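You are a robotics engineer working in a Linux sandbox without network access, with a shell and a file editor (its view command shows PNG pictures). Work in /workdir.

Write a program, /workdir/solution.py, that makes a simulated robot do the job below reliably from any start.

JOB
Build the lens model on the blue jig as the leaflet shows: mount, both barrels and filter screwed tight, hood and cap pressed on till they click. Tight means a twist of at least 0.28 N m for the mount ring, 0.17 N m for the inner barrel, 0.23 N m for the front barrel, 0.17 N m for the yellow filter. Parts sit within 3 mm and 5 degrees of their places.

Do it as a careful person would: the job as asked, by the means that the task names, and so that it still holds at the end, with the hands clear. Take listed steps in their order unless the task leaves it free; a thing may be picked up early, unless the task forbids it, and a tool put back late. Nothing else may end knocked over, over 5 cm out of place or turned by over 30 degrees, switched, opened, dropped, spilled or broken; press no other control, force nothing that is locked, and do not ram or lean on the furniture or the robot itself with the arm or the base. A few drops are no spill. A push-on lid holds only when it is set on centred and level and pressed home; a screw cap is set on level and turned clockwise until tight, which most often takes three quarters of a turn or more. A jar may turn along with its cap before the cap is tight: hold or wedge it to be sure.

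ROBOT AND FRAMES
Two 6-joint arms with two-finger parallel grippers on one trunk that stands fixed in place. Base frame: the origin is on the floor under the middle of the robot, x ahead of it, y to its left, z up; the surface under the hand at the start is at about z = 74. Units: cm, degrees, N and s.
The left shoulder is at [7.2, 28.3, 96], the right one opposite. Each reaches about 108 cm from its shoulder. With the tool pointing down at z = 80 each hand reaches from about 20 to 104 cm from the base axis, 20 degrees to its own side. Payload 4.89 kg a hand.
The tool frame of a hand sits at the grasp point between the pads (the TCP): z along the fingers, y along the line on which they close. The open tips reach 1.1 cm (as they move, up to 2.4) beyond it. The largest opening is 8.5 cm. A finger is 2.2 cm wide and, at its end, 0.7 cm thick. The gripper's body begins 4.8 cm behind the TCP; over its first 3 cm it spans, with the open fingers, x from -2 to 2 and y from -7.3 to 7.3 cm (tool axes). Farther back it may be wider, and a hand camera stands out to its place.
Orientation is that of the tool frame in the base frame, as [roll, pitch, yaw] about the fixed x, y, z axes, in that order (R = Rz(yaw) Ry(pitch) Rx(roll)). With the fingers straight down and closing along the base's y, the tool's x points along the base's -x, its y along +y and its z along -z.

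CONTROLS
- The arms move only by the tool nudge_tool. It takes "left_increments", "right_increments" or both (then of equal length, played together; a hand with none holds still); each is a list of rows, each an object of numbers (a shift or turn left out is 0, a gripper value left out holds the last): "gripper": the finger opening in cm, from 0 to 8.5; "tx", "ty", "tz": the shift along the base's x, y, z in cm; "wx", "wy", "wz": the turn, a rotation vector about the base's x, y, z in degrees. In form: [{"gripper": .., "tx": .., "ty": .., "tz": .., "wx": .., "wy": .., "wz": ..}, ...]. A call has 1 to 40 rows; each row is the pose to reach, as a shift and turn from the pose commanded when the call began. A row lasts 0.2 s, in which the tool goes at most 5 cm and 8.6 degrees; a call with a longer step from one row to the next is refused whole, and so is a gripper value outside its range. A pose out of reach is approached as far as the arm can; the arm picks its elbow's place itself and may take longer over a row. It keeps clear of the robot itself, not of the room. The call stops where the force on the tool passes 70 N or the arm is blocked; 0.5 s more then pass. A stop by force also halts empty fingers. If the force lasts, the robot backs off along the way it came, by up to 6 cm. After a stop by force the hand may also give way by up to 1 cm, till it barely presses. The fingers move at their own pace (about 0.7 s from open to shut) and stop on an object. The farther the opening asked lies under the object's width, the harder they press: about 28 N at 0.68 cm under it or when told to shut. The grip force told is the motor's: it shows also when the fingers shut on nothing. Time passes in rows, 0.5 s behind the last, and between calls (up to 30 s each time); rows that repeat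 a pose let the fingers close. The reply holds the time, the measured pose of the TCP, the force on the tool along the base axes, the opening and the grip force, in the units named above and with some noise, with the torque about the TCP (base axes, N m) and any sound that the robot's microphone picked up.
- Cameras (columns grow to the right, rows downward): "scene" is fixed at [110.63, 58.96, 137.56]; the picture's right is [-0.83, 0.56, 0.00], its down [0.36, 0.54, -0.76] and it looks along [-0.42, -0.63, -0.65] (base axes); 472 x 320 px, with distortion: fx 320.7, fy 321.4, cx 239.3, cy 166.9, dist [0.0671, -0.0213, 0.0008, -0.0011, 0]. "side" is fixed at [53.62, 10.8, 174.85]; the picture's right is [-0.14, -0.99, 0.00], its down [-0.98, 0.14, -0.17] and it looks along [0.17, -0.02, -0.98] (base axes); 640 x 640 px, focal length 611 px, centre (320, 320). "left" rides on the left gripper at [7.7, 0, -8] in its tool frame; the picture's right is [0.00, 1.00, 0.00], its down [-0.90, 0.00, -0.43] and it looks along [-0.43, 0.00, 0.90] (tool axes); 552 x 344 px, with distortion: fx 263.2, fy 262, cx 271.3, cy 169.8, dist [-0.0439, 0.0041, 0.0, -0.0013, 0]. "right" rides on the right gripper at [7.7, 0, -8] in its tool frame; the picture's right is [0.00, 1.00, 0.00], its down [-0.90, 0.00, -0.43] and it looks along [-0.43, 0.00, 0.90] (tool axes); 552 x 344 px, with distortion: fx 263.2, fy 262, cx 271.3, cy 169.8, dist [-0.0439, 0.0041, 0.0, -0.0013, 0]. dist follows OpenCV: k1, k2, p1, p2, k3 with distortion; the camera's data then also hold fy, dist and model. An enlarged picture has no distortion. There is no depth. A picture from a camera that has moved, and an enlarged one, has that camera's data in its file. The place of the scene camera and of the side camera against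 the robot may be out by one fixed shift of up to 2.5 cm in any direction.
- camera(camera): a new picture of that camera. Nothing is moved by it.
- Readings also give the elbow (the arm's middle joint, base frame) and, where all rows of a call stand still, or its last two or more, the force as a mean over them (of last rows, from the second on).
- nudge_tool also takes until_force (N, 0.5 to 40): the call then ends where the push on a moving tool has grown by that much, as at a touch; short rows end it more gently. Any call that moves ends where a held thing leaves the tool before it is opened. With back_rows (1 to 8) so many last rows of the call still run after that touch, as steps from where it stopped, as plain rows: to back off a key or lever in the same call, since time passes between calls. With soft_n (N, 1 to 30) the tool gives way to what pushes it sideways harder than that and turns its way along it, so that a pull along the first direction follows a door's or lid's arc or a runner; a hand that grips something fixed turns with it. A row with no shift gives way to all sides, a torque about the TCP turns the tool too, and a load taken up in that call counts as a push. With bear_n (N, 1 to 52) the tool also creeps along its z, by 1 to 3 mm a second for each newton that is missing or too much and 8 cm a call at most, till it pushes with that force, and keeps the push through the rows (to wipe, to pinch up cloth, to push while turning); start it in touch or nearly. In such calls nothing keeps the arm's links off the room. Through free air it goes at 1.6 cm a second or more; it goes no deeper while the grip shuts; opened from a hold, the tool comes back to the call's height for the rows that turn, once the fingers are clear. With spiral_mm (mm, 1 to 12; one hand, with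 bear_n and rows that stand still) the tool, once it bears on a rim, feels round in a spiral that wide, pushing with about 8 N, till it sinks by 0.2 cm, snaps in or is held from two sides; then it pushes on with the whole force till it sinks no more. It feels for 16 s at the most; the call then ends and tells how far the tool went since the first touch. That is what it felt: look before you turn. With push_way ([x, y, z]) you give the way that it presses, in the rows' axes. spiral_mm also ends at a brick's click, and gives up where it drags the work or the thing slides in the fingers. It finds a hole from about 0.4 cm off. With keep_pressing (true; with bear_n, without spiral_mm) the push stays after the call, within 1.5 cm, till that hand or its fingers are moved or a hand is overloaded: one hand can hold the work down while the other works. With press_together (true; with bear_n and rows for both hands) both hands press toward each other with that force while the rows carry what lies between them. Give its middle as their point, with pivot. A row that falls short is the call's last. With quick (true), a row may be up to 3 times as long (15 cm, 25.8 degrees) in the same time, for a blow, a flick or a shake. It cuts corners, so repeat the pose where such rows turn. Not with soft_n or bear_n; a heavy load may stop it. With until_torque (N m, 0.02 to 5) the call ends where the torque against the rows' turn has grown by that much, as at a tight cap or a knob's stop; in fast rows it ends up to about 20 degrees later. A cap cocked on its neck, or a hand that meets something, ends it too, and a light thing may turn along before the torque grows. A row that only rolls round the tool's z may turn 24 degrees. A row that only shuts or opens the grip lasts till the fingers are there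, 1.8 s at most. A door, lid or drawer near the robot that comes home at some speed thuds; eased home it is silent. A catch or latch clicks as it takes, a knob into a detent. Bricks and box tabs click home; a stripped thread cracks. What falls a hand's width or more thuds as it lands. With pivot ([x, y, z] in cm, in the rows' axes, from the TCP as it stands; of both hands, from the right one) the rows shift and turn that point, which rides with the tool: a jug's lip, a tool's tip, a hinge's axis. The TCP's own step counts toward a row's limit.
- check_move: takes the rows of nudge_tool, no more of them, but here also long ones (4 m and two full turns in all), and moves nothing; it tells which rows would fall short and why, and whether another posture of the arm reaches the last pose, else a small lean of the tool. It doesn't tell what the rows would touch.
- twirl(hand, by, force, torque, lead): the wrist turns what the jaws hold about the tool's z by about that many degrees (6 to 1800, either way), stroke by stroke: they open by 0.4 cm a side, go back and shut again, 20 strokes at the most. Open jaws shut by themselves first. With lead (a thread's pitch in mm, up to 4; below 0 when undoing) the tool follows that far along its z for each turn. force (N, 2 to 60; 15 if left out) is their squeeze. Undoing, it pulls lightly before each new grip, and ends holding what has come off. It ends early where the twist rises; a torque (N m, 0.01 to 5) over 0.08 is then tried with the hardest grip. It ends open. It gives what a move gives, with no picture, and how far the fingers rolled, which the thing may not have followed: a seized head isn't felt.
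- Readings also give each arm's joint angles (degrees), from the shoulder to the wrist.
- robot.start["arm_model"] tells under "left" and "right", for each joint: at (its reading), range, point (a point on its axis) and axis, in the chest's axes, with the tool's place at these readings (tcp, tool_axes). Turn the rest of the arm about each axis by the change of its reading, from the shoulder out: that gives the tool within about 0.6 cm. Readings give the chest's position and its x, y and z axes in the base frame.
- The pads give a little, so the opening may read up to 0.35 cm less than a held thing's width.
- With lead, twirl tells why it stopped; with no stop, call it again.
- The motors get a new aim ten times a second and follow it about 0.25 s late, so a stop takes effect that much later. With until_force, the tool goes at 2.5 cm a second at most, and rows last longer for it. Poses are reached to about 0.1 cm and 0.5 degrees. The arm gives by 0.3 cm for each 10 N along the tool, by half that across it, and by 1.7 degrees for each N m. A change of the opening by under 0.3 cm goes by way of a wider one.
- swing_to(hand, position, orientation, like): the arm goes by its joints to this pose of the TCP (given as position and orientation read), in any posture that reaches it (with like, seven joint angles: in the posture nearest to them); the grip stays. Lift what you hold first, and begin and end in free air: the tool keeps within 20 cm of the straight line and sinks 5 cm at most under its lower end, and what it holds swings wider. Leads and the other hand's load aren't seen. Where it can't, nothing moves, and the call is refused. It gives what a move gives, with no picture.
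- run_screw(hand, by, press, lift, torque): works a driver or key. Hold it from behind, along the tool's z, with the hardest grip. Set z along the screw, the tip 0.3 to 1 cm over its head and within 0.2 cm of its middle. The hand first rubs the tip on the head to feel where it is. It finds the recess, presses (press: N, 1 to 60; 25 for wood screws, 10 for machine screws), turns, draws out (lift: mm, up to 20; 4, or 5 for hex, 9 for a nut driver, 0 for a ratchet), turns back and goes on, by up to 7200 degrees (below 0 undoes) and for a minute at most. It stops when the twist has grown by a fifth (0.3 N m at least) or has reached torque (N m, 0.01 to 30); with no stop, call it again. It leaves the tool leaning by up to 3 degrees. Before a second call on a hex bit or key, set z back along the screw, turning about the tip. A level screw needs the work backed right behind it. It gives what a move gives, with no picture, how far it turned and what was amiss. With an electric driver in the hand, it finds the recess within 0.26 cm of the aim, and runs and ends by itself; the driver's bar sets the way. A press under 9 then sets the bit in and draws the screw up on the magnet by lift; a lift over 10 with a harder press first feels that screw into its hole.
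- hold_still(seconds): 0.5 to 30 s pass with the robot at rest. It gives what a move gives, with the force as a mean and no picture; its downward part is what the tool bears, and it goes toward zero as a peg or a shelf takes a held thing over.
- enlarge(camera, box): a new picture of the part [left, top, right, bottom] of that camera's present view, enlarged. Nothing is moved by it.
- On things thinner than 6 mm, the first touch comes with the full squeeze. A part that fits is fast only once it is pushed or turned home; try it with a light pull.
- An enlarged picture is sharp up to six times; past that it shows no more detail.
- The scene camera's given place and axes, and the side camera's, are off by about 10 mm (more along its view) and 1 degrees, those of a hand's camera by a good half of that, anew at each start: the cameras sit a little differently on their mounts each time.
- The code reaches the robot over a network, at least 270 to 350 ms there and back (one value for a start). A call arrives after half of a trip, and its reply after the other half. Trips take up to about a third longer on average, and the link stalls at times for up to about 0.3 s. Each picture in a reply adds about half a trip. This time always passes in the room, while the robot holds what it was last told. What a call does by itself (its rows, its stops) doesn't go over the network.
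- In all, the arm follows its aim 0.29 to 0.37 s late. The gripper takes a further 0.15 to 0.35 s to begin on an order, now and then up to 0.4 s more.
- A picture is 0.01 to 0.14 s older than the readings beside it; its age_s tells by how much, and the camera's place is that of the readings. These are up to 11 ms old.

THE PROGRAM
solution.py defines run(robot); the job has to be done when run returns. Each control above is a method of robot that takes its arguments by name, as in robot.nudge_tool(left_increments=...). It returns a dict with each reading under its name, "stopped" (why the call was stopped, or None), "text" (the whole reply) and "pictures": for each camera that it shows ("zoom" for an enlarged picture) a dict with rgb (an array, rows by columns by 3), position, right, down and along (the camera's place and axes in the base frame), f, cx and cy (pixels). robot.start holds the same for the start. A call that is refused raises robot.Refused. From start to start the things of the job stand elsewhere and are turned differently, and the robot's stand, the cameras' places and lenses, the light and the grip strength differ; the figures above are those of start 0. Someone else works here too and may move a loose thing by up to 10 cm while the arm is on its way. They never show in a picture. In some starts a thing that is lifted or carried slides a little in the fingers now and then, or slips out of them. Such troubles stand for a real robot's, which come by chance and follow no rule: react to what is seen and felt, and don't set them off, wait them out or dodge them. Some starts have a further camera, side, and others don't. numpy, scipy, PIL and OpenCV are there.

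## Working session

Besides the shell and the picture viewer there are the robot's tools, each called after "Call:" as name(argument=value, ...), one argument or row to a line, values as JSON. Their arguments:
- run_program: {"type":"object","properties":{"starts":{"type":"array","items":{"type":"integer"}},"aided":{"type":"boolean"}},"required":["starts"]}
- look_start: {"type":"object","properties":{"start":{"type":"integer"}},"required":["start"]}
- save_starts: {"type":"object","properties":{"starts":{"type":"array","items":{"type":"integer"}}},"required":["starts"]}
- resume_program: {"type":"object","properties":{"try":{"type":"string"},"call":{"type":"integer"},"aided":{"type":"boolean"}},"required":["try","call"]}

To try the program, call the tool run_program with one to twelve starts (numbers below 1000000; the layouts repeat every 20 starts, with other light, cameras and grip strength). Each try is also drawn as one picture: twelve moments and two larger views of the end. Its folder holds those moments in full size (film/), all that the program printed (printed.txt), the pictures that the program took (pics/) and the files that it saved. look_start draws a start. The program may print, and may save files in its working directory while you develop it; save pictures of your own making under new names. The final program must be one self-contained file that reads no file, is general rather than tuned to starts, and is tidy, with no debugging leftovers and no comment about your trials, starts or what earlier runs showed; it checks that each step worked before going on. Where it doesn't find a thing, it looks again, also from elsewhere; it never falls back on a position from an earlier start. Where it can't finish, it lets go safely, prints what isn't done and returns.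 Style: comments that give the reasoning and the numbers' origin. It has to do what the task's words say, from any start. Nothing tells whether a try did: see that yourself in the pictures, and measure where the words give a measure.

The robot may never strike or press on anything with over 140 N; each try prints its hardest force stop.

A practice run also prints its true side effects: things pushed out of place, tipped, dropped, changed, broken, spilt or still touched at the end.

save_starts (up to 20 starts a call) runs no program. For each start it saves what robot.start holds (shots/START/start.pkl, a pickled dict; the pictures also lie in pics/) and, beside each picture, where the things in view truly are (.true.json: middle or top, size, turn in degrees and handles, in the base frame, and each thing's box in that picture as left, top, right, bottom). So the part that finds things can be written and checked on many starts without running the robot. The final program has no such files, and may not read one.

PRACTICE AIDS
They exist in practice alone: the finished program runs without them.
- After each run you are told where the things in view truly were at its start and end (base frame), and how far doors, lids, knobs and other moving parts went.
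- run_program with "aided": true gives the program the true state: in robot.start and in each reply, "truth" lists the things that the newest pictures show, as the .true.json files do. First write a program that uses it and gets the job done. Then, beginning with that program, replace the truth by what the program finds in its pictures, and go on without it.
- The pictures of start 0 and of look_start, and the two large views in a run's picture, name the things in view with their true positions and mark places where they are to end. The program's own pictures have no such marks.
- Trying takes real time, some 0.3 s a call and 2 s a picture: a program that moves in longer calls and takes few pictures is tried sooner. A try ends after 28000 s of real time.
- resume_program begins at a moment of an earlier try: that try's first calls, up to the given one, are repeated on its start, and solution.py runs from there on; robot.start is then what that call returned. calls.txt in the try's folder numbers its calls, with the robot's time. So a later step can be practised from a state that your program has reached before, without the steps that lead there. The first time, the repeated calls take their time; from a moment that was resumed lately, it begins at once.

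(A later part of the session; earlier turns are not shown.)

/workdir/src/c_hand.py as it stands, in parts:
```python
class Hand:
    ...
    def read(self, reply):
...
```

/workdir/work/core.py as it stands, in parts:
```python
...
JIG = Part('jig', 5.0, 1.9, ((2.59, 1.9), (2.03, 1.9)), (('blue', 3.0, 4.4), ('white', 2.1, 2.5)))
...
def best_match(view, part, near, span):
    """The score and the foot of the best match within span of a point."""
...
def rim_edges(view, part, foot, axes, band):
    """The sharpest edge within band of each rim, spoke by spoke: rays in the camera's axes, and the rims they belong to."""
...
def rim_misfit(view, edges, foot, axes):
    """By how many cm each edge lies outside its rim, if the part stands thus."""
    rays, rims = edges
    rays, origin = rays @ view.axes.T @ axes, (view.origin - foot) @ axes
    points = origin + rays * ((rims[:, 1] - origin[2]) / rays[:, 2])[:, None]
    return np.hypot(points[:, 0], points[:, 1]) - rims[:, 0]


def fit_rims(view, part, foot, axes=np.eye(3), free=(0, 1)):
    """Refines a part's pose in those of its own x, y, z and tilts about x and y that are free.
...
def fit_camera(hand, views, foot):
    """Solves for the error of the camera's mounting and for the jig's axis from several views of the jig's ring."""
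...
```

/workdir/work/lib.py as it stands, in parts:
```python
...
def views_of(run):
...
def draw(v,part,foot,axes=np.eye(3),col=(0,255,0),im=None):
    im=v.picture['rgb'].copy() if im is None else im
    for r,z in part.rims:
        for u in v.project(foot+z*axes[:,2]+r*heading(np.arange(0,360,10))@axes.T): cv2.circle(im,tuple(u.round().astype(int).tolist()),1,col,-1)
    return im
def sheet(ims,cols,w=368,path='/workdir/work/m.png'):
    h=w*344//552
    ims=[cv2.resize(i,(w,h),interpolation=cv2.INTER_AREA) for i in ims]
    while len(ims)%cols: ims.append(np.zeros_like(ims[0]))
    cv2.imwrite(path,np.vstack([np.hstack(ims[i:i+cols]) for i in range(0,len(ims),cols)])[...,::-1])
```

Call:
run_program(
  starts=[10,11,12,13,15,16,17,18,19,23,24,25],
  aided=true,
)

```text
start 10: the program ran to its end; ended at 285 s after 136 calls; force stops 0; side effects: none; picture: runs/014_start10/film.png
truly, at the start (base frame, cm): small lens cell middle [60.5, -12.1, 75.1], turned 21.0 degrees; scale ring middle [83.3, 9.7, 74.5], turned 100.0 degrees; ribbed focus ring middle [82.4, -2.5, 74.9], turned 24.0 degrees; aperture ring middle [80.5, -16.4, 74.5], turned -23.0 degrees; iris unit middle [44.9, 13.5, 74.8], turned -177.0 degrees; large lens cell middle [68.2, -8.6, 74.8], turned 48.0 degrees; mount ring middle [45.6, 27.2, 74.9], turned 77.0 degrees; inner barrel middle [59.1, 20.0, 76.2], turned -148.0 degrees; front barrel middle [63.2, -19.1, 75.7], turned -116.0 degrees; yellow filter middle [39.8, -4.2, 74.6], turned -170.0 degrees; lens hood middle [71.1, 31.7, 75.4], turned -90.0 degrees; hood cap middle [56.4, 8.7, 74.7], turned -95.0 degrees
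truly, at the end (base frame, cm): small lens cell middle [60.5, -12.1, 75.1], turned 21.0 degrees; scale ring middle [83.3, 9.7, 74.5], turned 100.0 degrees; ribbed focus ring middle [82.4, -2.5, 74.9], turned 24.0 degrees; aperture ring middle [80.5, -16.4, 74.5], turned -23.0 degrees; iris unit middle [44.9, 13.5, 74.8], turned -177.0 degrees; large lens cell middle [68.2, -8.6, 74.8], turned 48.0 degrees; mount ring middle [45.6, 27.2, 74.9], turned 77.0 degrees; inner barrel middle [59.1, 20.0, 76.2], turned -148.0 degrees; front barrel middle [63.2, -19.1, 75.7], turned -116.0 degrees; yellow filter middle [39.8, -4.2, 74.6], turned -170.0 degrees; lens hood middle [71.1, 31.7, 75.4], turned -90.0 degrees; hood cap middle [56.4, 8.7, 74.7], turned -95.0 degrees
the right camera does not make out the ring of the jig; trying again
the right camera does not make out the ring of the jig; trying again
the right camera does not make out the ring of the jig
Not done: mount ring, small lens cell, inner barrel, scale ring, focus ring, aperture ring, iris unit, large lens cell, front barrel, yellow filter, lens hood, hood cap

start 11: the program ran to its end; ended at 868 s after 302 calls; force stops 0; side effects: none; picture: runs/014_start11/film.png
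truly, at the start (base frame, cm): small lens cell middle [67.0, -22.3, 75.1], turned -70.0 degrees; scale ring middle [72.4, -11.8, 74.5], turned 26.0 degrees; ribbed focus ring middle [71.5, 25.4, 74.9], turned 12.0 degrees; aperture ring middle [97.4, -16.0, 74.5], turned -86.0 degrees; iris unit middle [91.3, 20.0, 74.8], turned -146.0 degrees; large lens cell middle [70.6, 17.6, 74.8], turned 64.0 degrees; mount ring middle [67.0, -0.7, 74.9], turned -123.0 degrees; inner barrel middle [98.2, 21.5, 76.2], turned -72.0 degrees; front barrel middle [92.6, 1.8, 75.7], turned -141.0 degrees; yellow filter middle [78.0, -28.0, 74.6], turned -157.0 degrees; lens hood middle [83.9, 22.0, 75.4], turned -2.0 degrees; hood cap middle [89.8, -10.8, 74.7], turned -94.0 degrees
truly, at the end (base frame, cm): small lens cell middle [83.0, 4.9, 77.6], turned -65.0 degrees; scale ring middle [83.0, 5.0, 77.4], turned 31.0 degrees; ribbed focus ring middle [83.0, 5.0, 78.8], turned 17.0 degrees; aperture ring middle [83.0, 4.9, 80.2], turned -80.0 degrees; iris unit middle [83.0, 5.0, 81.5], turned -141.0 degrees; large lens cell middle [83.0, 5.0, 82.7], turned 66.0 degrees; mount ring middle [83.0, 5.0, 76.4], turned 150.0 degrees; inner barrel middle [83.0, 5.0, 79.1], turned -67.0 degrees; front barrel middle [83.0, 5.0, 82.5], turned 152.0 degrees; yellow filter middle [83.0, 5.0, 84.5], turned -153.0 degrees; lens hood middle [83.0, 5.0, 86.0], turned -2.0 degrees; hood cap middle [83.0, 5.0, 87.7], turned -95.0 degrees

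start 12: the program ran to its end; ended at 907 s after 356 calls; force stops 0; side effects: none; picture: runs/014_start12/film.png
truly, at the start (base frame, cm): small lens cell middle [77.2, -22.1, 75.1], turned 80.0 degrees; scale ring middle [69.9, -32.8, 74.5], turned -135.0 degrees; ribbed focus ring middle [78.6, 11.2, 74.9], turned -6.0 degrees; aperture ring middle [57.9, -24.4, 74.5], turned -39.0 degrees; iris unit middle [86.6, 20.7, 74.8], turned 2.0 degrees; large lens cell middle [71.3, 5.4, 74.8], turned -12.0 degrees; mount ring middle [65.3, -14.8, 74.9], turned -67.0 degrees; inner barrel middle [96.8, -8.7, 76.2], turned 24.0 degrees; front barrel middle [91.7, -17.7, 75.7], turned -111.0 degrees; yellow filter middle [95.4, 3.0, 74.6], turned 44.0 degrees; lens hood middle [60.1, 9.6, 75.4], turned 80.0 degrees; hood cap middle [80.8, -11.7, 74.7], turned 141.0 degrees
truly, at the end (base frame, cm): small lens cell middle [83.0, 0.0, 77.6], turned 81.0 degrees; scale ring middle [83.1, 0.0, 77.4], turned -135.0 degrees; ribbed focus ring middle [83.0, 0.0, 78.8], turned -6.0 degrees; aperture ring middle [83.0, 0.0, 80.2], turned -40.0 degrees; iris unit middle [83.0, 0.0, 81.5], turned 1.0 degrees; large lens cell middle [74.5, -11.2, 74.8], turned 93.0 degrees; mount ring middle [83.0, 0.0, 76.4], turned -156.0 degrees; inner barrel middle [83.0, 0.0, 79.1], turned 24.0 degrees; front barrel middle [91.7, -17.7, 75.7], turned -111.0 degrees; yellow filter middle [95.4, 3.0, 74.6], turned 44.0 degrees; lens hood middle [60.1, 9.6, 75.4], turned 80.0 degrees; hood cap middle [80.8, -11.7, 74.7], turned 141.0 degrees
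the left hand did not get through (stopped in row 8 (left hand): the held thing left the tool; the commanded pose is now the measured one); trying again
the large lens cell does not go down onto its seat; trying again
the right hand did not get through (stopped in row 10 (right hand): the held thing left the tool; the commanded pose is now the measured one); trying again
the large lens cell does not go down onto its seat; trying again
the large lens cell does not go down onto its seat; trying again
the large lens cell does not go down onto its seat; trying again
the large lens cell does not go down onto its seat; trying again
the large lens cell does not go down onto its seat
Not done: large lens cell, front barrel, yellow filter, lens hood, hood cap

start 13: the program ran to its end; ended at 803 s after 280 calls; force stops 0; side effects: none; picture: runs/014_start13/film.png
truly, at the start (base frame, cm): small lens cell middle [96.8, 7.0, 75.1], turned 146.0 degrees; scale ring middle [62.4, -11.7, 74.5], turned 89.0 degrees; ribbed focus ring middle [79.5, 27.1, 74.9], turned -146.0 degrees; aperture ring middle [85.3, -32.8, 74.5], turned 2.0 degrees; iris unit middle [79.3, 12.5, 74.8], turned -88.0 degrees; large lens cell middle [102.9, 28.8, 74.8], turned -35.0 degrees; mount ring middle [67.4, 1.7, 74.9], turned -174.0 degrees; inner barrel middle [91.5, 22.1, 76.2], turned 76.0 degrees; front barrel middle [70.1, -27.6, 75.7], turned 89.0 degrees; yellow filter middle [80.2, -10.3, 74.6], turned -155.0 degrees; lens hood middle [58.3, 12.9, 75.4], turned -39.0 degrees; hood cap middle [92.3, -14.7, 74.7], turned -144.0 degrees
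truly, at the end (base frame, cm): small lens cell middle [83.0, 0.0, 77.6], turned 136.0 degrees; scale ring middle [83.0, 0.0, 77.4], turned 89.0 degrees; ribbed focus ring middle [83.0, -0.1, 78.8], turned -147.0 degrees; aperture ring middle [83.0, 0.0, 80.2], turned -1.0 degrees; iris unit middle [83.0, 0.0, 81.5], turned -89.0 degrees; large lens cell middle [83.1, -0.1, 82.7], turned -63.0 degrees; mount ring middle [83.0, 0.0, 76.4], turned 97.0 degrees; inner barrel middle [83.0, 0.0, 79.1], turned 76.0 degrees; front barrel middle [83.0, 0.0, 82.5], turned -20.0 degrees; yellow filter middle [83.0, 0.0, 84.5], turned -144.0 degrees; lens hood middle [83.0, 0.0, 86.0], turned -40.0 degrees; hood cap middle [83.0, 0.0, 87.7], turned -144.0 degrees
the fingers missed the aperture ring; trying again

start 15: the program ran to its end; ended at 768 s after 243 calls; force stops 0; side effects: none; picture: runs/014_start15/film.png
truly, at the start (base frame, cm): small lens cell middle [66.3, -17.0, 75.1], turned 4.0 degrees; scale ring middle [62.2, 20.4, 74.5], turned 113.0 degrees; ribbed focus ring middle [71.4, 12.5, 74.9], turned -176.0 degrees; aperture ring middle [79.0, -29.5, 74.5], turned -66.0 degrees; iris unit middle [71.0, 31.0, 74.8], turned -142.0 degrees; large lens cell middle [75.8, 22.9, 74.8], turned 151.0 degrees; mount ring middle [61.9, 5.6, 74.9], turned 58.0 degrees; inner barrel middle [85.7, 11.5, 76.2], turned 143.0 degrees; front barrel middle [88.5, -19.8, 75.7], turned 51.0 degrees; yellow filter middle [83.9, -1.3, 74.6], turned -61.0 degrees; lens hood middle [54.4, -11.0, 75.4], turned -85.0 degrees; hood cap middle [64.9, -9.6, 74.7], turned 159.0 degrees
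truly, at the end (base frame, cm): small lens cell middle [73.0, 0.0, 77.6], turned 9.0 degrees; scale ring middle [73.0, 0.0, 77.4], turned 115.0 degrees; ribbed focus ring middle [73.0, 0.0, 78.8], turned -175.0 degrees; aperture ring middle [73.0, 0.0, 80.2], turned -64.0 degrees; iris unit middle [72.9, 0.0, 81.5], turned -146.0 degrees; large lens cell middle [73.0, 0.0, 82.7], turned 143.0 degrees; mount ring middle [73.0, 0.0, 76.4], turned -28.0 degrees; inner barrel middle [73.0, 0.0, 79.2], turned 148.0 degrees; front barrel middle [73.0, 0.0, 82.5], turned -58.0 degrees; yellow filter middle [73.0, 0.0, 84.5], turned -69.0 degrees; lens hood middle [73.0, 0.0, 86.0], turned -84.0 degrees; hood cap middle [73.0, 0.0, 87.7], turned 159.0 degrees

start 16: the program ran to its end; ended at 808 s after 257 calls; force stops 0; side effects: none; picture: runs/014_start16/film.png
truly, at the start (base frame, cm): small lens cell middle [66.4, -28.1, 75.1], turned 121.0 degrees; scale ring middle [58.4, 7.1, 74.5], turned -24.0 degrees; ribbed focus ring middle [44.6, 25.3, 74.9], turned -60.0 degrees; aperture ring middle [77.2, -27.3, 74.5], turned 59.0 degrees; iris unit middle [53.5, 20.4, 74.8], turned 168.0 degrees; large lens cell middle [70.1, 30.3, 74.8], turned 35.0 degrees; mount ring middle [64.8, 16.9, 74.9], turned 99.0 degrees; inner barrel middle [81.0, -6.6, 76.2], turned 19.0 degrees; front barrel middle [52.7, -8.0, 75.7], turned -128.0 degrees; yellow filter middle [69.2, -20.1, 74.6], turned -172.0 degrees; lens hood middle [84.4, 30.4, 75.4], turned -35.0 degrees; hood cap middle [77.4, 13.7, 74.7], turned -2.0 degrees
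truly, at the end (base frame, cm): small lens cell middle [68.1, 0.0, 77.6], turned 125.0 degrees; scale ring middle [68.0, 0.0, 77.4], turned -24.0 degrees; ribbed focus ring middle [68.0, 0.0, 78.8], turned -60.0 degrees; aperture ring middle [68.0, -0.1, 80.2], turned 60.0 degrees; iris unit middle [68.0, -0.1, 81.5], turned 169.0 degrees; large lens cell middle [68.0, -0.1, 82.7], turned 34.0 degrees; mount ring middle [68.0, 0.0, 76.4], turned 14.0 degrees; inner barrel middle [68.0, 0.0, 79.1], turned 22.0 degrees; front barrel middle [68.0, 0.0, 82.5], turned 154.0 degrees; yellow filter middle [68.0, 0.0, 84.5], turned -176.0 degrees; lens hood middle [68.0, 0.0, 86.0], turned -34.0 degrees; hood cap middle [68.0, 0.0, 87.7], turned -1.0 degrees

start 17: the program ran to its end; ended at 807 s after 256 calls; force stops 0; side effects: none; picture: runs/014_start17/film.png
truly, at the start (base frame, cm): small lens cell middle [90.1, -2.8, 75.1], turned 110.0 degrees; scale ring middle [85.0, -28.1, 74.5], turned 161.0 degrees; ribbed focus ring middle [55.5, 4.8, 74.9], turned 93.0 degrees; aperture ring middle [73.6, -25.5, 74.5], turned 127.0 degrees; iris unit middle [68.8, 15.0, 74.8], turned 41.0 degrees; large lens cell middle [63.9, 6.4, 74.8], turned -168.0 degrees; mount ring middle [89.3, 24.0, 74.9], turned -130.0 degrees; inner barrel middle [89.3, 12.9, 76.2], turned -46.0 degrees; front barrel middle [71.5, -8.6, 75.7], turned 102.0 degrees; yellow filter middle [56.2, -10.4, 74.6], turned 27.0 degrees; lens hood middle [76.6, 28.5, 75.4], turned -153.0 degrees; hood cap middle [83.3, -11.7, 74.7], turned -42.0 degrees
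truly, at the end (base frame, cm): small lens cell middle [78.0, 4.9, 77.6], turned 115.0 degrees; scale ring middle [78.0, 4.9, 77.4], turned 166.0 degrees; ribbed focus ring middle [78.0, 5.0, 78.8], turned 99.0 degrees; aperture ring middle [78.0, 5.0, 80.2], turned 132.0 degrees; iris unit middle [78.0, 4.9, 81.5], turned 44.0 degrees; large lens cell middle [77.9, 4.9, 82.7], turned -168.0 degrees; mount ring middle [78.0, 5.0, 76.4], turned 146.0 degrees; inner barrel middle [78.0, 5.0, 79.1], turned -41.0 degrees; front barrel middle [78.0, 5.0, 82.5], turned 17.0 degrees; yellow filter middle [78.0, 5.0, 84.5], turned 21.0 degrees; lens hood middle [78.0, 5.0, 86.0], turned -154.0 degrees; hood cap middle [78.0, 5.0, 87.7], turned -42.0 degrees

start 18: the program ran to its end; ended at 874 s after 280 calls; force stops 0; side effects: none; picture: runs/014_start18/film.png
truly, at the start (base frame, cm): small lens cell middle [69.8, -18.5, 75.1], turned -71.0 degrees; scale ring middle [73.3, 12.6, 74.5], turned 134.0 degrees; ribbed focus ring middle [93.5, -0.7, 74.9], turned 75.0 degrees; aperture ring middle [102.8, -28.0, 74.5], turned -144.0 degrees; iris unit middle [65.4, 15.4, 74.8], turned -45.0 degrees; large lens cell middle [89.3, -15.3, 74.8], turned -166.0 degrees; mount ring middle [67.8, -4.6, 74.9], turned 161.0 degrees; inner barrel middle [93.1, 33.6, 76.2], turned -131.0 degrees; front barrel middle [76.4, -15.3, 75.7], turned -168.0 degrees; yellow filter middle [91.4, -29.9, 74.6], turned 131.0 degrees; lens hood middle [85.2, 22.6, 75.4], turned 20.0 degrees; hood cap middle [86.9, 10.3, 74.7], turned -26.0 degrees
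truly, at the end (base frame, cm): small lens cell middle [83.0, 0.0, 77.6], turned -66.0 degrees; scale ring middle [83.0, 0.0, 77.4], turned 133.0 degrees; ribbed focus ring middle [83.0, 0.0, 78.8], turned 95.0 degrees; aperture ring middle [83.0, 0.0, 80.2], turned -123.0 degrees; iris unit middle [83.0, 0.0, 81.5], turned -47.0 degrees; large lens cell middle [83.0, 0.0, 82.7], turned -173.0 degrees; mount ring middle [83.0, 0.0, 76.4], turned 76.0 degrees; inner barrel middle [83.0, 0.0, 79.2], turned -125.0 degrees; front barrel middle [83.0, 0.0, 82.5], turned 71.0 degrees; yellow filter middle [83.0, 0.0, 84.5], turned 123.0 degrees; lens hood middle [83.0, 0.0, 86.0], turned 19.0 degrees; hood cap middle [83.0, 0.0, 87.7], turned -26.0 degrees

start 19: the program ran to its end; ended at 1002 s after 342 calls; force stops 0; side effects: none; picture: runs/014_start19/film.png
truly, at the start (base frame, cm): small lens cell middle [71.3, 5.1, 75.1], turned -83.0 degrees; scale ring middle [66.8, -13.9, 74.5], turned 49.0 degrees; ribbed focus ring middle [86.6, 13.6, 74.9], turned -144.0 degrees; aperture ring middle [79.3, -26.5, 74.5], turned -38.0 degrees; iris unit middle [79.1, 12.4, 74.8], turned -74.0 degrees; large lens cell middle [88.1, -6.9, 74.8], turned 130.0 degrees; mount ring middle [68.4, 19.2, 74.9], turned 46.0 degrees; inner barrel middle [61.1, 29.1, 76.2], turned -171.0 degrees; front barrel middle [75.3, -6.1, 75.7], turned 3.0 degrees; yellow filter middle [59.2, 8.7, 74.6], turned -134.0 degrees; lens hood middle [81.2, 28.7, 75.4], turned -23.0 degrees; hood cap middle [57.6, -19.7, 74.7], turned 59.0 degrees
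truly, at the end (base frame, cm): small lens cell middle [78.0, 5.0, 77.6], turned -82.0 degrees; scale ring middle [78.0, 5.0, 77.4], turned 58.0 degrees; ribbed focus ring middle [78.0, 5.0, 78.8], turned -149.0 degrees; aperture ring middle [78.0, 5.0, 80.2], turned -42.0 degrees; iris unit middle [78.0, 5.0, 81.5], turned -111.0 degrees; large lens cell middle [78.1, 5.0, 82.7], turned 119.0 degrees; mount ring middle [78.0, 5.0, 76.4], turned -43.0 degrees; inner barrel middle [78.0, 5.0, 79.1], turned -171.0 degrees; front barrel middle [78.0, 5.0, 82.5], turned -90.0 degrees; yellow filter middle [78.0, 5.0, 84.5], turned -134.0 degrees; lens hood middle [78.0, 5.0, 86.0], turned -23.0 degrees; hood cap middle [78.0, 5.0, 87.7], turned 54.0 degrees
the left hand did not get through (stopped in row 7 (left hand): the held thing left the tool; the commanded pose is now the measured one); trying again
the right hand did not get through (stopped in row 7 (right hand): the held thing left the tool; the commanded pose is now the measured one); trying again
the fingers missed the scale ring; trying again
the left hand did not get through (stopped in row 8 (left hand): the held thing left the tool; the commanded pose is now the measured one); trying again

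start 23: the program ran to its end; ended at 961 s after 328 calls; force stops 0; side effects: none; picture: runs/014_start23/film.png
truly, at the start (base frame, cm): small lens cell middle [87.4, 4.9, 75.1], turned 53.0 degrees; scale ring middle [75.7, -2.7, 74.5], turned -13.0 degrees; ribbed focus ring middle [56.1, 32.4, 74.9], turned 100.0 degrees; aperture ring middle [62.6, 9.4, 74.5], turned -168.0 degrees; iris unit middle [74.7, 34.0, 74.8], turned -73.0 degrees; large lens cell middle [67.0, 21.2, 74.8], turned 119.0 degrees; mount ring middle [75.2, 22.6, 74.9], turned -55.0 degrees; inner barrel middle [82.8, 44.2, 76.2], turned 56.0 degrees; front barrel middle [79.5, -15.8, 75.7], turned 140.0 degrees; yellow filter middle [66.5, 0.7, 74.6], turned 134.0 degrees; lens hood middle [105.7, 33.1, 75.4], turned 60.0 degrees; hood cap middle [88.0, 19.7, 74.7], turned -165.0 degrees
truly, at the end (base frame, cm): small lens cell middle [78.0, 10.0, 77.6], turned 55.0 degrees; scale ring middle [78.0, 10.0, 77.4], turned -17.0 degrees; ribbed focus ring middle [78.0, 10.0, 78.8], turned 109.0 degrees; aperture ring middle [78.0, 10.0, 80.2], turned -171.0 degrees; iris unit middle [78.0, 10.0, 81.5], turned -97.0 degrees; large lens cell middle [78.0, 10.0, 82.7], turned 114.0 degrees; mount ring middle [78.0, 10.0, 76.4], turned -143.0 degrees; inner barrel middle [78.0, 10.0, 79.1], turned 58.0 degrees; front barrel middle [78.0, 10.0, 82.5], turned 47.0 degrees; yellow filter middle [78.0, 10.0, 84.5], turned 135.0 degrees; lens hood middle [78.0, 10.0, 86.0], turned 54.0 degrees; hood cap middle [78.0, 10.0, 87.7], turned -166.0 degrees
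the left hand did not get through (stopped in row 8 (left hand): the held thing left the tool; the commanded pose is now the measured one); trying again
the left hand did not get through (stopped in row 7 (left hand): the held thing left the tool; the commanded pose is now the measured one); trying again
the left hand did not get through (stopped in row 10 (left hand): the held thing left the tool; the commanded pose is now the measured one); trying again

start 24: the program ran to its end; ended at 1071 s after 361 calls; force stops 0; side effects: none; picture: runs/014_start24/film.png
truly, at the start (base frame, cm): small lens cell middle [73.0, 15.9, 75.1], turned 67.0 degrees; scale ring middle [96.7, 7.0, 74.5], turned -156.0 degrees; ribbed focus ring middle [65.7, 19.1, 74.9], turned 148.0 degrees; aperture ring middle [87.4, -23.0, 74.5], turned 60.0 degrees; iris unit middle [74.8, 34.6, 74.8], turned 80.0 degrees; large lens cell middle [77.9, 24.0, 74.8], turned 115.0 degrees; mount ring middle [92.9, 17.8, 74.9], turned -11.0 degrees; inner barrel middle [92.9, 32.3, 76.2], turned 35.0 degrees; front barrel middle [92.8, -2.5, 75.7], turned -82.0 degrees; yellow filter middle [62.8, 10.3, 74.6], turned -49.0 degrees; lens hood middle [83.3, 33.9, 75.4], turned 50.0 degrees; hood cap middle [73.6, -2.5, 74.7], turned 115.0 degrees
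truly, at the end (base frame, cm): small lens cell middle [83.0, 10.0, 77.6], turned 75.0 degrees; scale ring middle [83.0, 10.0, 77.4], turned -131.0 degrees; ribbed focus ring middle [83.0, 10.0, 78.8], turned 153.0 degrees; aperture ring middle [83.0, 10.0, 80.2], turned 65.0 degrees; iris unit middle [83.0, 9.9, 81.5], turned 83.0 degrees; large lens cell middle [83.0, 9.9, 82.7], turned 111.0 degrees; mount ring middle [83.0, 10.0, 76.4], turned -48.0 degrees; inner barrel middle [83.0, 10.0, 79.2], turned 42.0 degrees; front barrel middle [83.0, 10.0, 82.5], turned 171.0 degrees; yellow filter middle [83.0, 10.0, 84.5], turned -44.0 degrees; lens hood middle [83.0, 10.0, 86.0], turned 50.0 degrees; hood cap middle [83.0, 10.0, 87.7], turned 116.0 degrees
the left hand did not get through (stopped in row 8 (left hand): the held thing left the tool; the commanded pose is now the measured one); trying again
the mount ring has shifted in the fingers; trying again
the left hand did not get through (stopped in row 8 (left hand): the held thing left the tool; the commanded pose is now the measured one); trying again

start 25: the program ran to its end; ended at 974 s after 347 calls; force stops 0; side effects: none; picture: runs/014_start25/film.png
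truly, at the start (base frame, cm): small lens cell middle [83.3, 8.0, 75.1], turned 132.0 degrees; scale ring middle [80.0, 29.2, 74.5], turned -87.0 degrees; ribbed focus ring middle [83.3, -1.8, 74.9], turned 23.0 degrees; aperture ring middle [83.5, -11.3, 74.5], turned -30.0 degrees; iris unit middle [90.9, 26.8, 74.8], turned 49.0 degrees; large lens cell middle [100.8, 33.2, 74.8], turned 128.0 degrees; mount ring middle [75.5, 14.1, 74.9], turned -147.0 degrees; inner barrel middle [99.0, 11.7, 76.2], turned -88.0 degrees; front barrel middle [95.6, -0.1, 75.7], turned 7.0 degrees; yellow filter middle [64.3, -4.7, 74.6], turned -50.0 degrees; lens hood middle [89.8, 37.0, 75.4], turned 118.0 degrees; hood cap middle [92.3, -19.6, 74.7], turned -170.0 degrees
truly, at the end (base frame, cm): small lens cell middle [88.0, 14.9, 77.6], turned 138.0 degrees; scale ring middle [88.1, 15.0, 77.4], turned -81.0 degrees; ribbed focus ring middle [88.0, 14.9, 78.8], turned 29.0 degrees; aperture ring middle [88.0, 15.0, 80.2], turned -25.0 degrees; iris unit middle [88.0, 15.0, 81.5], turned 53.0 degrees; large lens cell middle [88.0, 15.1, 82.7], turned 125.0 degrees; mount ring middle [88.0, 15.0, 76.4], turned 129.0 degrees; inner barrel middle [88.0, 15.0, 79.2], turned -80.0 degrees; front barrel middle [88.0, 15.0, 82.5], turned -94.0 degrees; yellow filter middle [88.0, 15.0, 84.5], turned -46.0 degrees; lens hood middle [88.0, 15.0, 86.0], turned 118.0 degrees; hood cap middle [88.0, 15.0, 87.7], turned -170.0 degrees
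the left hand did not get through (stopped in row 7 (left hand): the held thing left the tool; the commanded pose is now the measured one); trying again
```

```bash
cd /workdir; grep -E "camera|jig|leaflet|!!" runs/014_start10/log.txt | cut -c1-200 | head -12; grep -B9 "fingers missed" runs/014_start1[39]/log.txt | cut -c18-260; grep -E "=====|match|!!|true" runs/014_start12/log.txt | sed -n '/large lens/,$p' | cut -c1-200 | head -24
cat > work/t1.py <<'E'
exec(open('/workdir/work/lib.py').read())
V=views_of('014_start10')
ims=[v.picture['rgb'] for v in V if v.kind=='calibrate'][:12]
V=views_of('014_start12')
S=[v for v in V if v.part and v.part.name=='large lens cell' and v.kind=='sight' and 'dist' not in v.picture]
ims+=[v.picture['rgb'] for v in S[:4]]
sheet(ims,4,345)
E
python3 work/t1.py
```

```text
[  22.4    18] jig (array([67.8,  9.8, 74. ]), np.float32(0.39904544))
[  22.4    19] leaflet (array([90.3,  5.6, 74. ]), np.float64(6.5), np.float32(0.422139))
[  49.2    39] camera left [ 0.07  0.3  -0.83 -0.05  0.4  -0.38] (array([67.95,  9.94, 74.  ]), np.float64(0.799074074074074))
[  60.3    46] camera left [ 0.07  0.3  -0.82 -0.04  0.4  -0.38] (array([67.95,  9.94, 74.  ]), np.float64(0.7981481481481482))
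[  87.8    75] camera right [ 0.14 -0.94 -0.4  -0.08  0.21  0.2 ] (array([67.97,  9.9 , 74.  ]), np.float64(0.3416666666666667))
[  87.8    75]   !! prepare the right camera does not make out the ring of the jig
[ 115.5    95] jig (array([67.8, 10.1, 74. ]), np.float32(0.38022748))
[ 115.5    98] leaflet (array([89.4,  6.2, 74. ]), np.float64(2.0), np.float32(0.57839817))
[ 142.4   117] camera left [ 0.07  0.26 -0.87 -0.12  0.39 -0.25] (array([67.96,  9.94, 74.  ]), np.float64(0.7953703703703704))
[ 154.3   125] camera left [ 0.07  0.26 -0.87 -0.12  0.39 -0.25] (array([67.96,  9.94, 73.99]), np.float64(0.7851851851851852))
[ 182.0   145] camera right [ 0.14 -0.97 -0.33 -0.14  0.2   0.04] (array([67.98,  9.9 , 73.99]), np.float64(0.33611111111111114))
[ 182.0   145]   !! prepare the right camera does not make out the ring of the jig
log.txt-[ 368.9   348]    fit focus ring (0, 1) [83.    0.01 77.9 ] change [-0.04 -0.02  0.  ] [0. 0.] support 0.47 ('true', [83.0, -0.1, 78.8], [77.9, 79.7], 0)
log.txt-[ 368.9   348] ===== aperture ring
log.txt-[ 368.9   349] grasp aperture ring right [ 85.08 -32.56  76.22  -0.    -0.    -2.87] True room [7.39]
log.txt-[ 377.1   352]    picture 40 sight
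log.txt-[ 377.1   352]    match aperture ring 0.86 [ 85.35 -32.69  74.  ] moved [ 0.27 -0.13]
log.txt-[ 377.1   352]    fit aperture ring (0, 1) [ 85.36 -32.73  74.  ] change [ 0.01 -0.04  0.  ] [0. 0.] support 0.87 ('true', [85.3, -32.8, 74.5], [74.0, 75.0], 0)
log.txt-[ 381.6   354]    play right {'until_force': 6.0} grip None pose [ 85.37 -32.78  76.31   0.    -0.    -3.1 ] off [ 0.01 -0.05  0.09] F [-0.3, 0.0, 0.2] w 6.72 0.1  
log.txt-[ 381.6   354]    settled [ 0.01 -0.05  0.09  0.   -0.   -0.23]
log.txt-[ 383.9   355]    play right {} grip 0 pose [ 85.39 -32.77  76.39  -0.01  -0.1   -3.1 ] off [ 0.03 -0.02  0.12] F [-0.5, -0.4, 3.5] w 0.0 20.1  
log.txt:[ 388.3   357]   !! pick the fingers missed the aperture ring

log.txt-[ 421.2   371]    picture 45 survey
log.txt-[ 421.2   383] parts {'scale ring': array([ 67.62, -12.94]), 'focus ring': array([86.52, 13.52]), 'aperture ring': array([ 79.14, -26.62]), 'iris unit': array([78.96, 12.44]), 'large lens cell': array([87.96, -6.82]), 'front barrel': a
log.txt-[ 421.2   384] grasp scale ring right [ 67.62 -12.94  76.25   0.    -0.     2.89] True room [4.03]
log.txt-[ 436.7   390]    picture 46 sight
log.txt-[ 436.7   390]    match scale ring 0.89 [ 67.78 -12.94  74.01] moved [ 0.16 -0.  ]
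log.txt-[ 436.7   390]    fit scale ring (0, 1) [ 67.81 -12.98  74.01] change [ 0.03 -0.04  0.  ] [0. 0.] support 0.96 ('true', [67.7, -13.0, 74.5], [74.0, 75.0], 0)
log.txt-[ 441.3   392]    play right {'until_force': 6.0} grip None pose [ 67.85 -13.    76.28   0.08   0.31   3.2 ] off [ 0.04 -0.02  0.03] F [-0.5, 0.5, 0.4] w 6.58 0.0  
log.txt-[ 441.3   392]    settled [ 0.04 -0.02  0.03  0.08  0.31  0.31]
log.txt-[ 443.5   393]    play right {} grip 0 pose [ 67.84 -13.03  76.38   0.09   0.21   3.2 ] off [ 0.01 -0.04  0.12] F [0.1, 0.2, 2.8] w 0.02 16.9  
log.txt:[ 447.8   395]   !! pick the fingers missed the scale ring
[ 480.3   397] ===== large lens cell
[ 484.8   399]    match large lens cell 0.74 [71.28  5.48 73.99] moved [0.06 0.06]
[ 484.8   399]    fit large lens cell (0, 1) [71.26  5.45 73.99] change [-0.02 -0.03  0.  ] [0. 0.] support 0.84 ('true', [71.3, 5.4, 74.8], [74.0, 75.6], 0)
[ 492.5   403]    fit large lens cell (0, 1) [71.26  5.49 73.99] change [-0.    0.05  0.  ] [0. 0.] support 0.63 ('true', [71.3, 5.4, 74.8], [74.0, 75.6], 0)
[ 497.5   405]   !! set_on the left hand did not get through (stopped in row 8 (left hand): the held thing left the tool; the commanded pose is now the measured one)
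[ 498.8   405] ===== large lens cell
[ 535.2   430]    match large lens cell 0.64 [75.88  0.7  73.99] moved [0.7  0.14]
[ 535.2   430]    fit large lens cell (0, 1) [75.83  0.71 73.99] change [-0.05  0.01  0.  ] [0. 0.] support 0.52 ('true', [75.6, 0.6, 74.8], [74.0, 75.6], 180)
[ 541.4   433]    fit large lens cell (0, 1) [75.75  0.82 73.99] change [ 0.09 -0.06 -0.  ] [0. 0.] support 0.16 ('true', [75.6, 0.8, 74.8], [74.0, 75.6], 180)
[ 547.4   436]    fit large lens cell (0, 1) [83.17 -0.02 83.88] change [-0.05  0.01 -0.  ] [0. 0.] support 0.36 ('true', [82.9, 0.0, 84.7], [83.9, 85.5], 180)
[ 555.2   442]    fit large lens cell (0, 1) [83.05 -0.11 83.92] change [-0.05  0.06 -0.  ] [0. 0.] support 0.31 ('true', [82.8, -0.1, 84.7], [83.9, 85.5], 180)
[ 579.5   468]   !! set_on the large lens cell does not go down onto its seat
[ 583.5   470]   !! set_down the right hand did not get through (stopped in row 10 (right hand): the held thing left the tool; the commanded pose is now the measured one)
[ 584.8   470] ===== large lens cell
[ 622.3   494]    match large lens cell 0.67 [72.44  1.42 73.99] moved [0.14 0.14]
[ 622.3   494]    fit large lens cell (0, 1) [72.51  1.45 73.99] change [0.07 0.03 0.  ] [0. 0.] support 0.58 ('true', [72.7, 1.4, 74.8], [74.0, 75.6], 180)
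[ 630.4   499]    fit large lens cell (0, 1) [72.46  1.5  73.99] change [-0.05  0.01  0.  ] [0. 0.] support 0.34 ('true', [72.7, 1.5, 74.8], [74.0, 75.6], 180)
[ 637.3   503]    fit large lens cell (0, 1) [83.01 -0.07 83.82] change [-0.04 -0.07  0.  ] [0. 0.] support 0.33 ('true', [83.2, 0.0, 84.6], [83.8, 85.4], 180)
[ 643.0   507]    fit large lens cell (0, 1) [82.93  0.01 83.9 ] change [-0.07  0.01  0.  ] [0. 0.] support 0.33 ('true', [83.2, 0.0, 84.7], [83.9, 85.5], 180)
[ 666.1   534]   !! set_on the large lens cell does not go down onto its seat
[ 680.0   540] ===== large lens cell
[ 681.2   541]    match large lens cell 0.68 [72.    5.1  73.99] moved [-0.02  0.06]
[ 687.5   544]    fit large lens cell (0, 1) [71.99  5.07 73.99] change [-0.05  0.02  0.  ] [0. 0.] support 0.33 ('true', [72.2, 5.1, 74.8], [74.0, 75.6], 180)
[ 694.4   548]    fit large lens cell (0, 1) [82.93  0.14 83.87] change [-0.06  0.03 -0.  ] [0. 0.] support 0.35 ('true', [83.2, 0.1, 84.7], [83.9, 85.5], 180)
```

View /workdir/work/m.png

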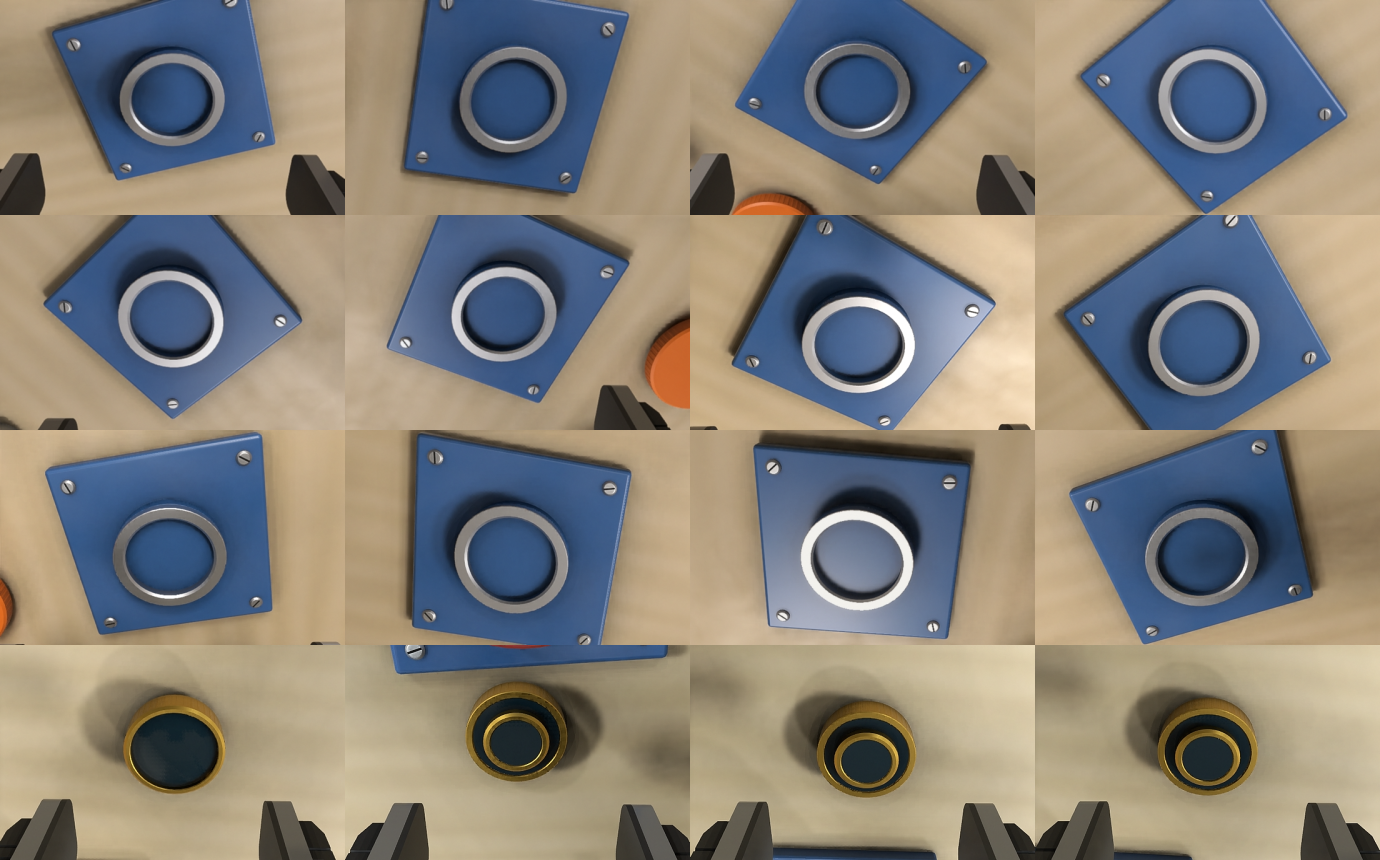

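```bash
cd /workdir; grep -A22 "fingers missed" runs/014_start1[39]/log.txt | grep -E "true|match" | cut -c18-240
cat > work/t1.py <<'E'
exec(open('/workdir/work/lib.py').read())
V=views_of('014_start10')
W=[v for v in V if v.kind=='calibrate'][6:12]
h=W[0].hand
for v in W: v.hand=h
foot=np.array([67.95,9.94,74.])
h.mount_error=np.zeros(6)
for v in W:
    s,f=best_match(v,JIG,foot,3.5); r=fit_rims(v,JIG,f,free=(0,1,2)); print(round(s,2),f-foot,r[0]-foot,round(r[2],2),v.picture['f'],v.origin-foot)
j,sup=fit_camera(h,W,foot); print(j,sup,h.mount_error)
ims=[]
for v in W:
    e=rim_edges(v,JIG,j,np.eye(3),0.14); m=rim_misfit(v,e,j,np.eye(3))
    r=fit_rims(v,JIG,j,free=(0,1,2))
    print(len(m),(abs(m)<.04).sum(),[np.median(m[e[1][:,0]==rr]).round(3) for rr in (2.59,2.03)],r[0]-j,round(r[2],2))
    ims.append(draw(v,JIG,j))
sheet(ims,3,460)
E
python3 work/t1.py
```

```text
log.txt-[ 389.5   358]    match aperture ring 0.06 [ 84.27 -31.34  74.  ] moved [-1.09  1.39]
log.txt-[ 389.5   359]    match aperture ring 0.79 [ 81.34 -26.43  74.  ] moved [-2.93  4.91]
log.txt-[ 392.7   361]    match aperture ring 0.87 [ 81.37 -26.32  74.  ] moved [0.03 0.11]
log.txt-[ 392.7   361]    fit aperture ring (0, 1) [ 81.37 -26.33  74.  ] change [ 0.01 -0.02  0.  ] [0. 0.] support 0.81 ('true', [81.3, -26.4, 74.5], [74.0, 75.0], 0)
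log.txt-[ 399.5   365]    fit aperture ring (0, 1) [ 81.37 -26.24  74.  ] change [-0.    0.06  0.  ] [0. 0.] support 0.82 ('true', [81.3, -26.3, 74.5], [74.0, 75.0], 0)
log.txt-[ 407.2   371]    fit aperture ring (0, 1) [83.15 -0.09 82.84] change [-0.   -0.03  0.  ] [0. 0.] support 0.82 ('true', [83.1, -0.1, 83.3], [82.8, 83.9], 1)
log.txt-[ 416.7   378]    fit aperture ring (0, 1) [83.1   0.04 79.7 ] change [ 0.06 -0.    0.  ] [0. 0.] support 0.56 ('true', [83.0, 0.0, 80.2], [79.7, 80.7], 0)
log.txt-[ 449.1   397]    match scale ring 0.18 [ 67.73 -14.5   74.01] moved [-0.08 -1.52]
log.txt-[ 449.1   398]    match scale ring 0.85 [ 64.45 -17.86  74.01] moved [-3.28 -3.36]
log.txt-[ 452.5   400]    match scale ring 0.87 [ 64.45 -17.86  74.01] moved [-0. -0.]
log.txt-[ 452.5   400]    fit scale ring (0, 1) [ 64.46 -17.85  74.01] change [0.01 0.01 0.  ] [0. 0.] support 0.98 ('true', [64.4, -17.8, 74.5], [74.0, 75.0], 0)
log.txt-[ 460.8   404]    fit scale ring (0, 1) [ 64.49 -17.87  74.  ] change [ 0.02 -0.    0.  ] [0. 0.] support 0.92 ('true', [64.4, -17.9, 74.5], [74.0, 75.0], 0)
log.txt-[ 468.8   410]    fit scale ring (0, 1) [78.05  4.94 82.92] change [ 0.01 -0.05  0.  ] [0. 0.] support 0.79 ('true', [78.0, 5.0, 83.4], [82.9, 83.9], 0)
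log.txt-[ 481.4   420]    fit scale ring (0, 1) [78.01  5.01 76.91] change [-0.06  0.01  0.  ] [0. 0.] support 0.42 ('true', [78.0, 5.0, 77.4], [76.9, 77.9], 0)
0.66 [1.02 0.38 0.  ] [ 1.28  0.5  -0.43] 0.37 568.2 [-6.66 -3.82 16.77]
0.74 [ 0.78 -0.66  0.  ] [ 0.54 -0.61  0.79] 0.87 858.6 [-7.84  0.58 26.84]
0.7 [-0.26 -0.98  0.  ] [-0.37 -0.99  0.01] 0.52 572.9 [ 1.19  7.54 16.9 ]
0.73 [ 1.18 -0.18  0.  ] [ 0.85 -0.07  0.96] 0.89 950.6 [-8.51  3.58 29.05]
0.6 [0.14 1.1  0.  ] [ 0.27  1.39 -0.67] 0.45 693.5 [-2.43 -8.06 20.81]
0.67 [-0.9   0.54  0.  ] [-1.23  0.46 -0.46] 0.49 597.9 [ 7.78 -0.67 17.78]
[67.97  9.9  74.  ] 0.3351851851851852 [ 0.14 -0.94 -0.41 -0.09  0.23  0.17]
130 59 [np.float64(0.0), np.float64(-0.04)] [ 0.07  0.05 -0.17] 0.39
109 35 [np.float64(-0.03), np.float64(-0.03)] [-0.15  0.19  0.8 ] 0.87
130 88 [np.float64(-0.0), np.float64(-0.0)] [-0.02  0.01 -0.  ] 0.54
124 64 [np.float64(-0.02), np.float64(0.03)] [-0.2   0.05  0.91] 0.89
130 64 [np.float64(-0.02), np.float64(-0.02)] [ 0.03  0.12 -0.24] 0.47
130 50 [np.float64(0.0), np.float64(0.01)] [-0.33 -0.03 -0.41] 0.5
```

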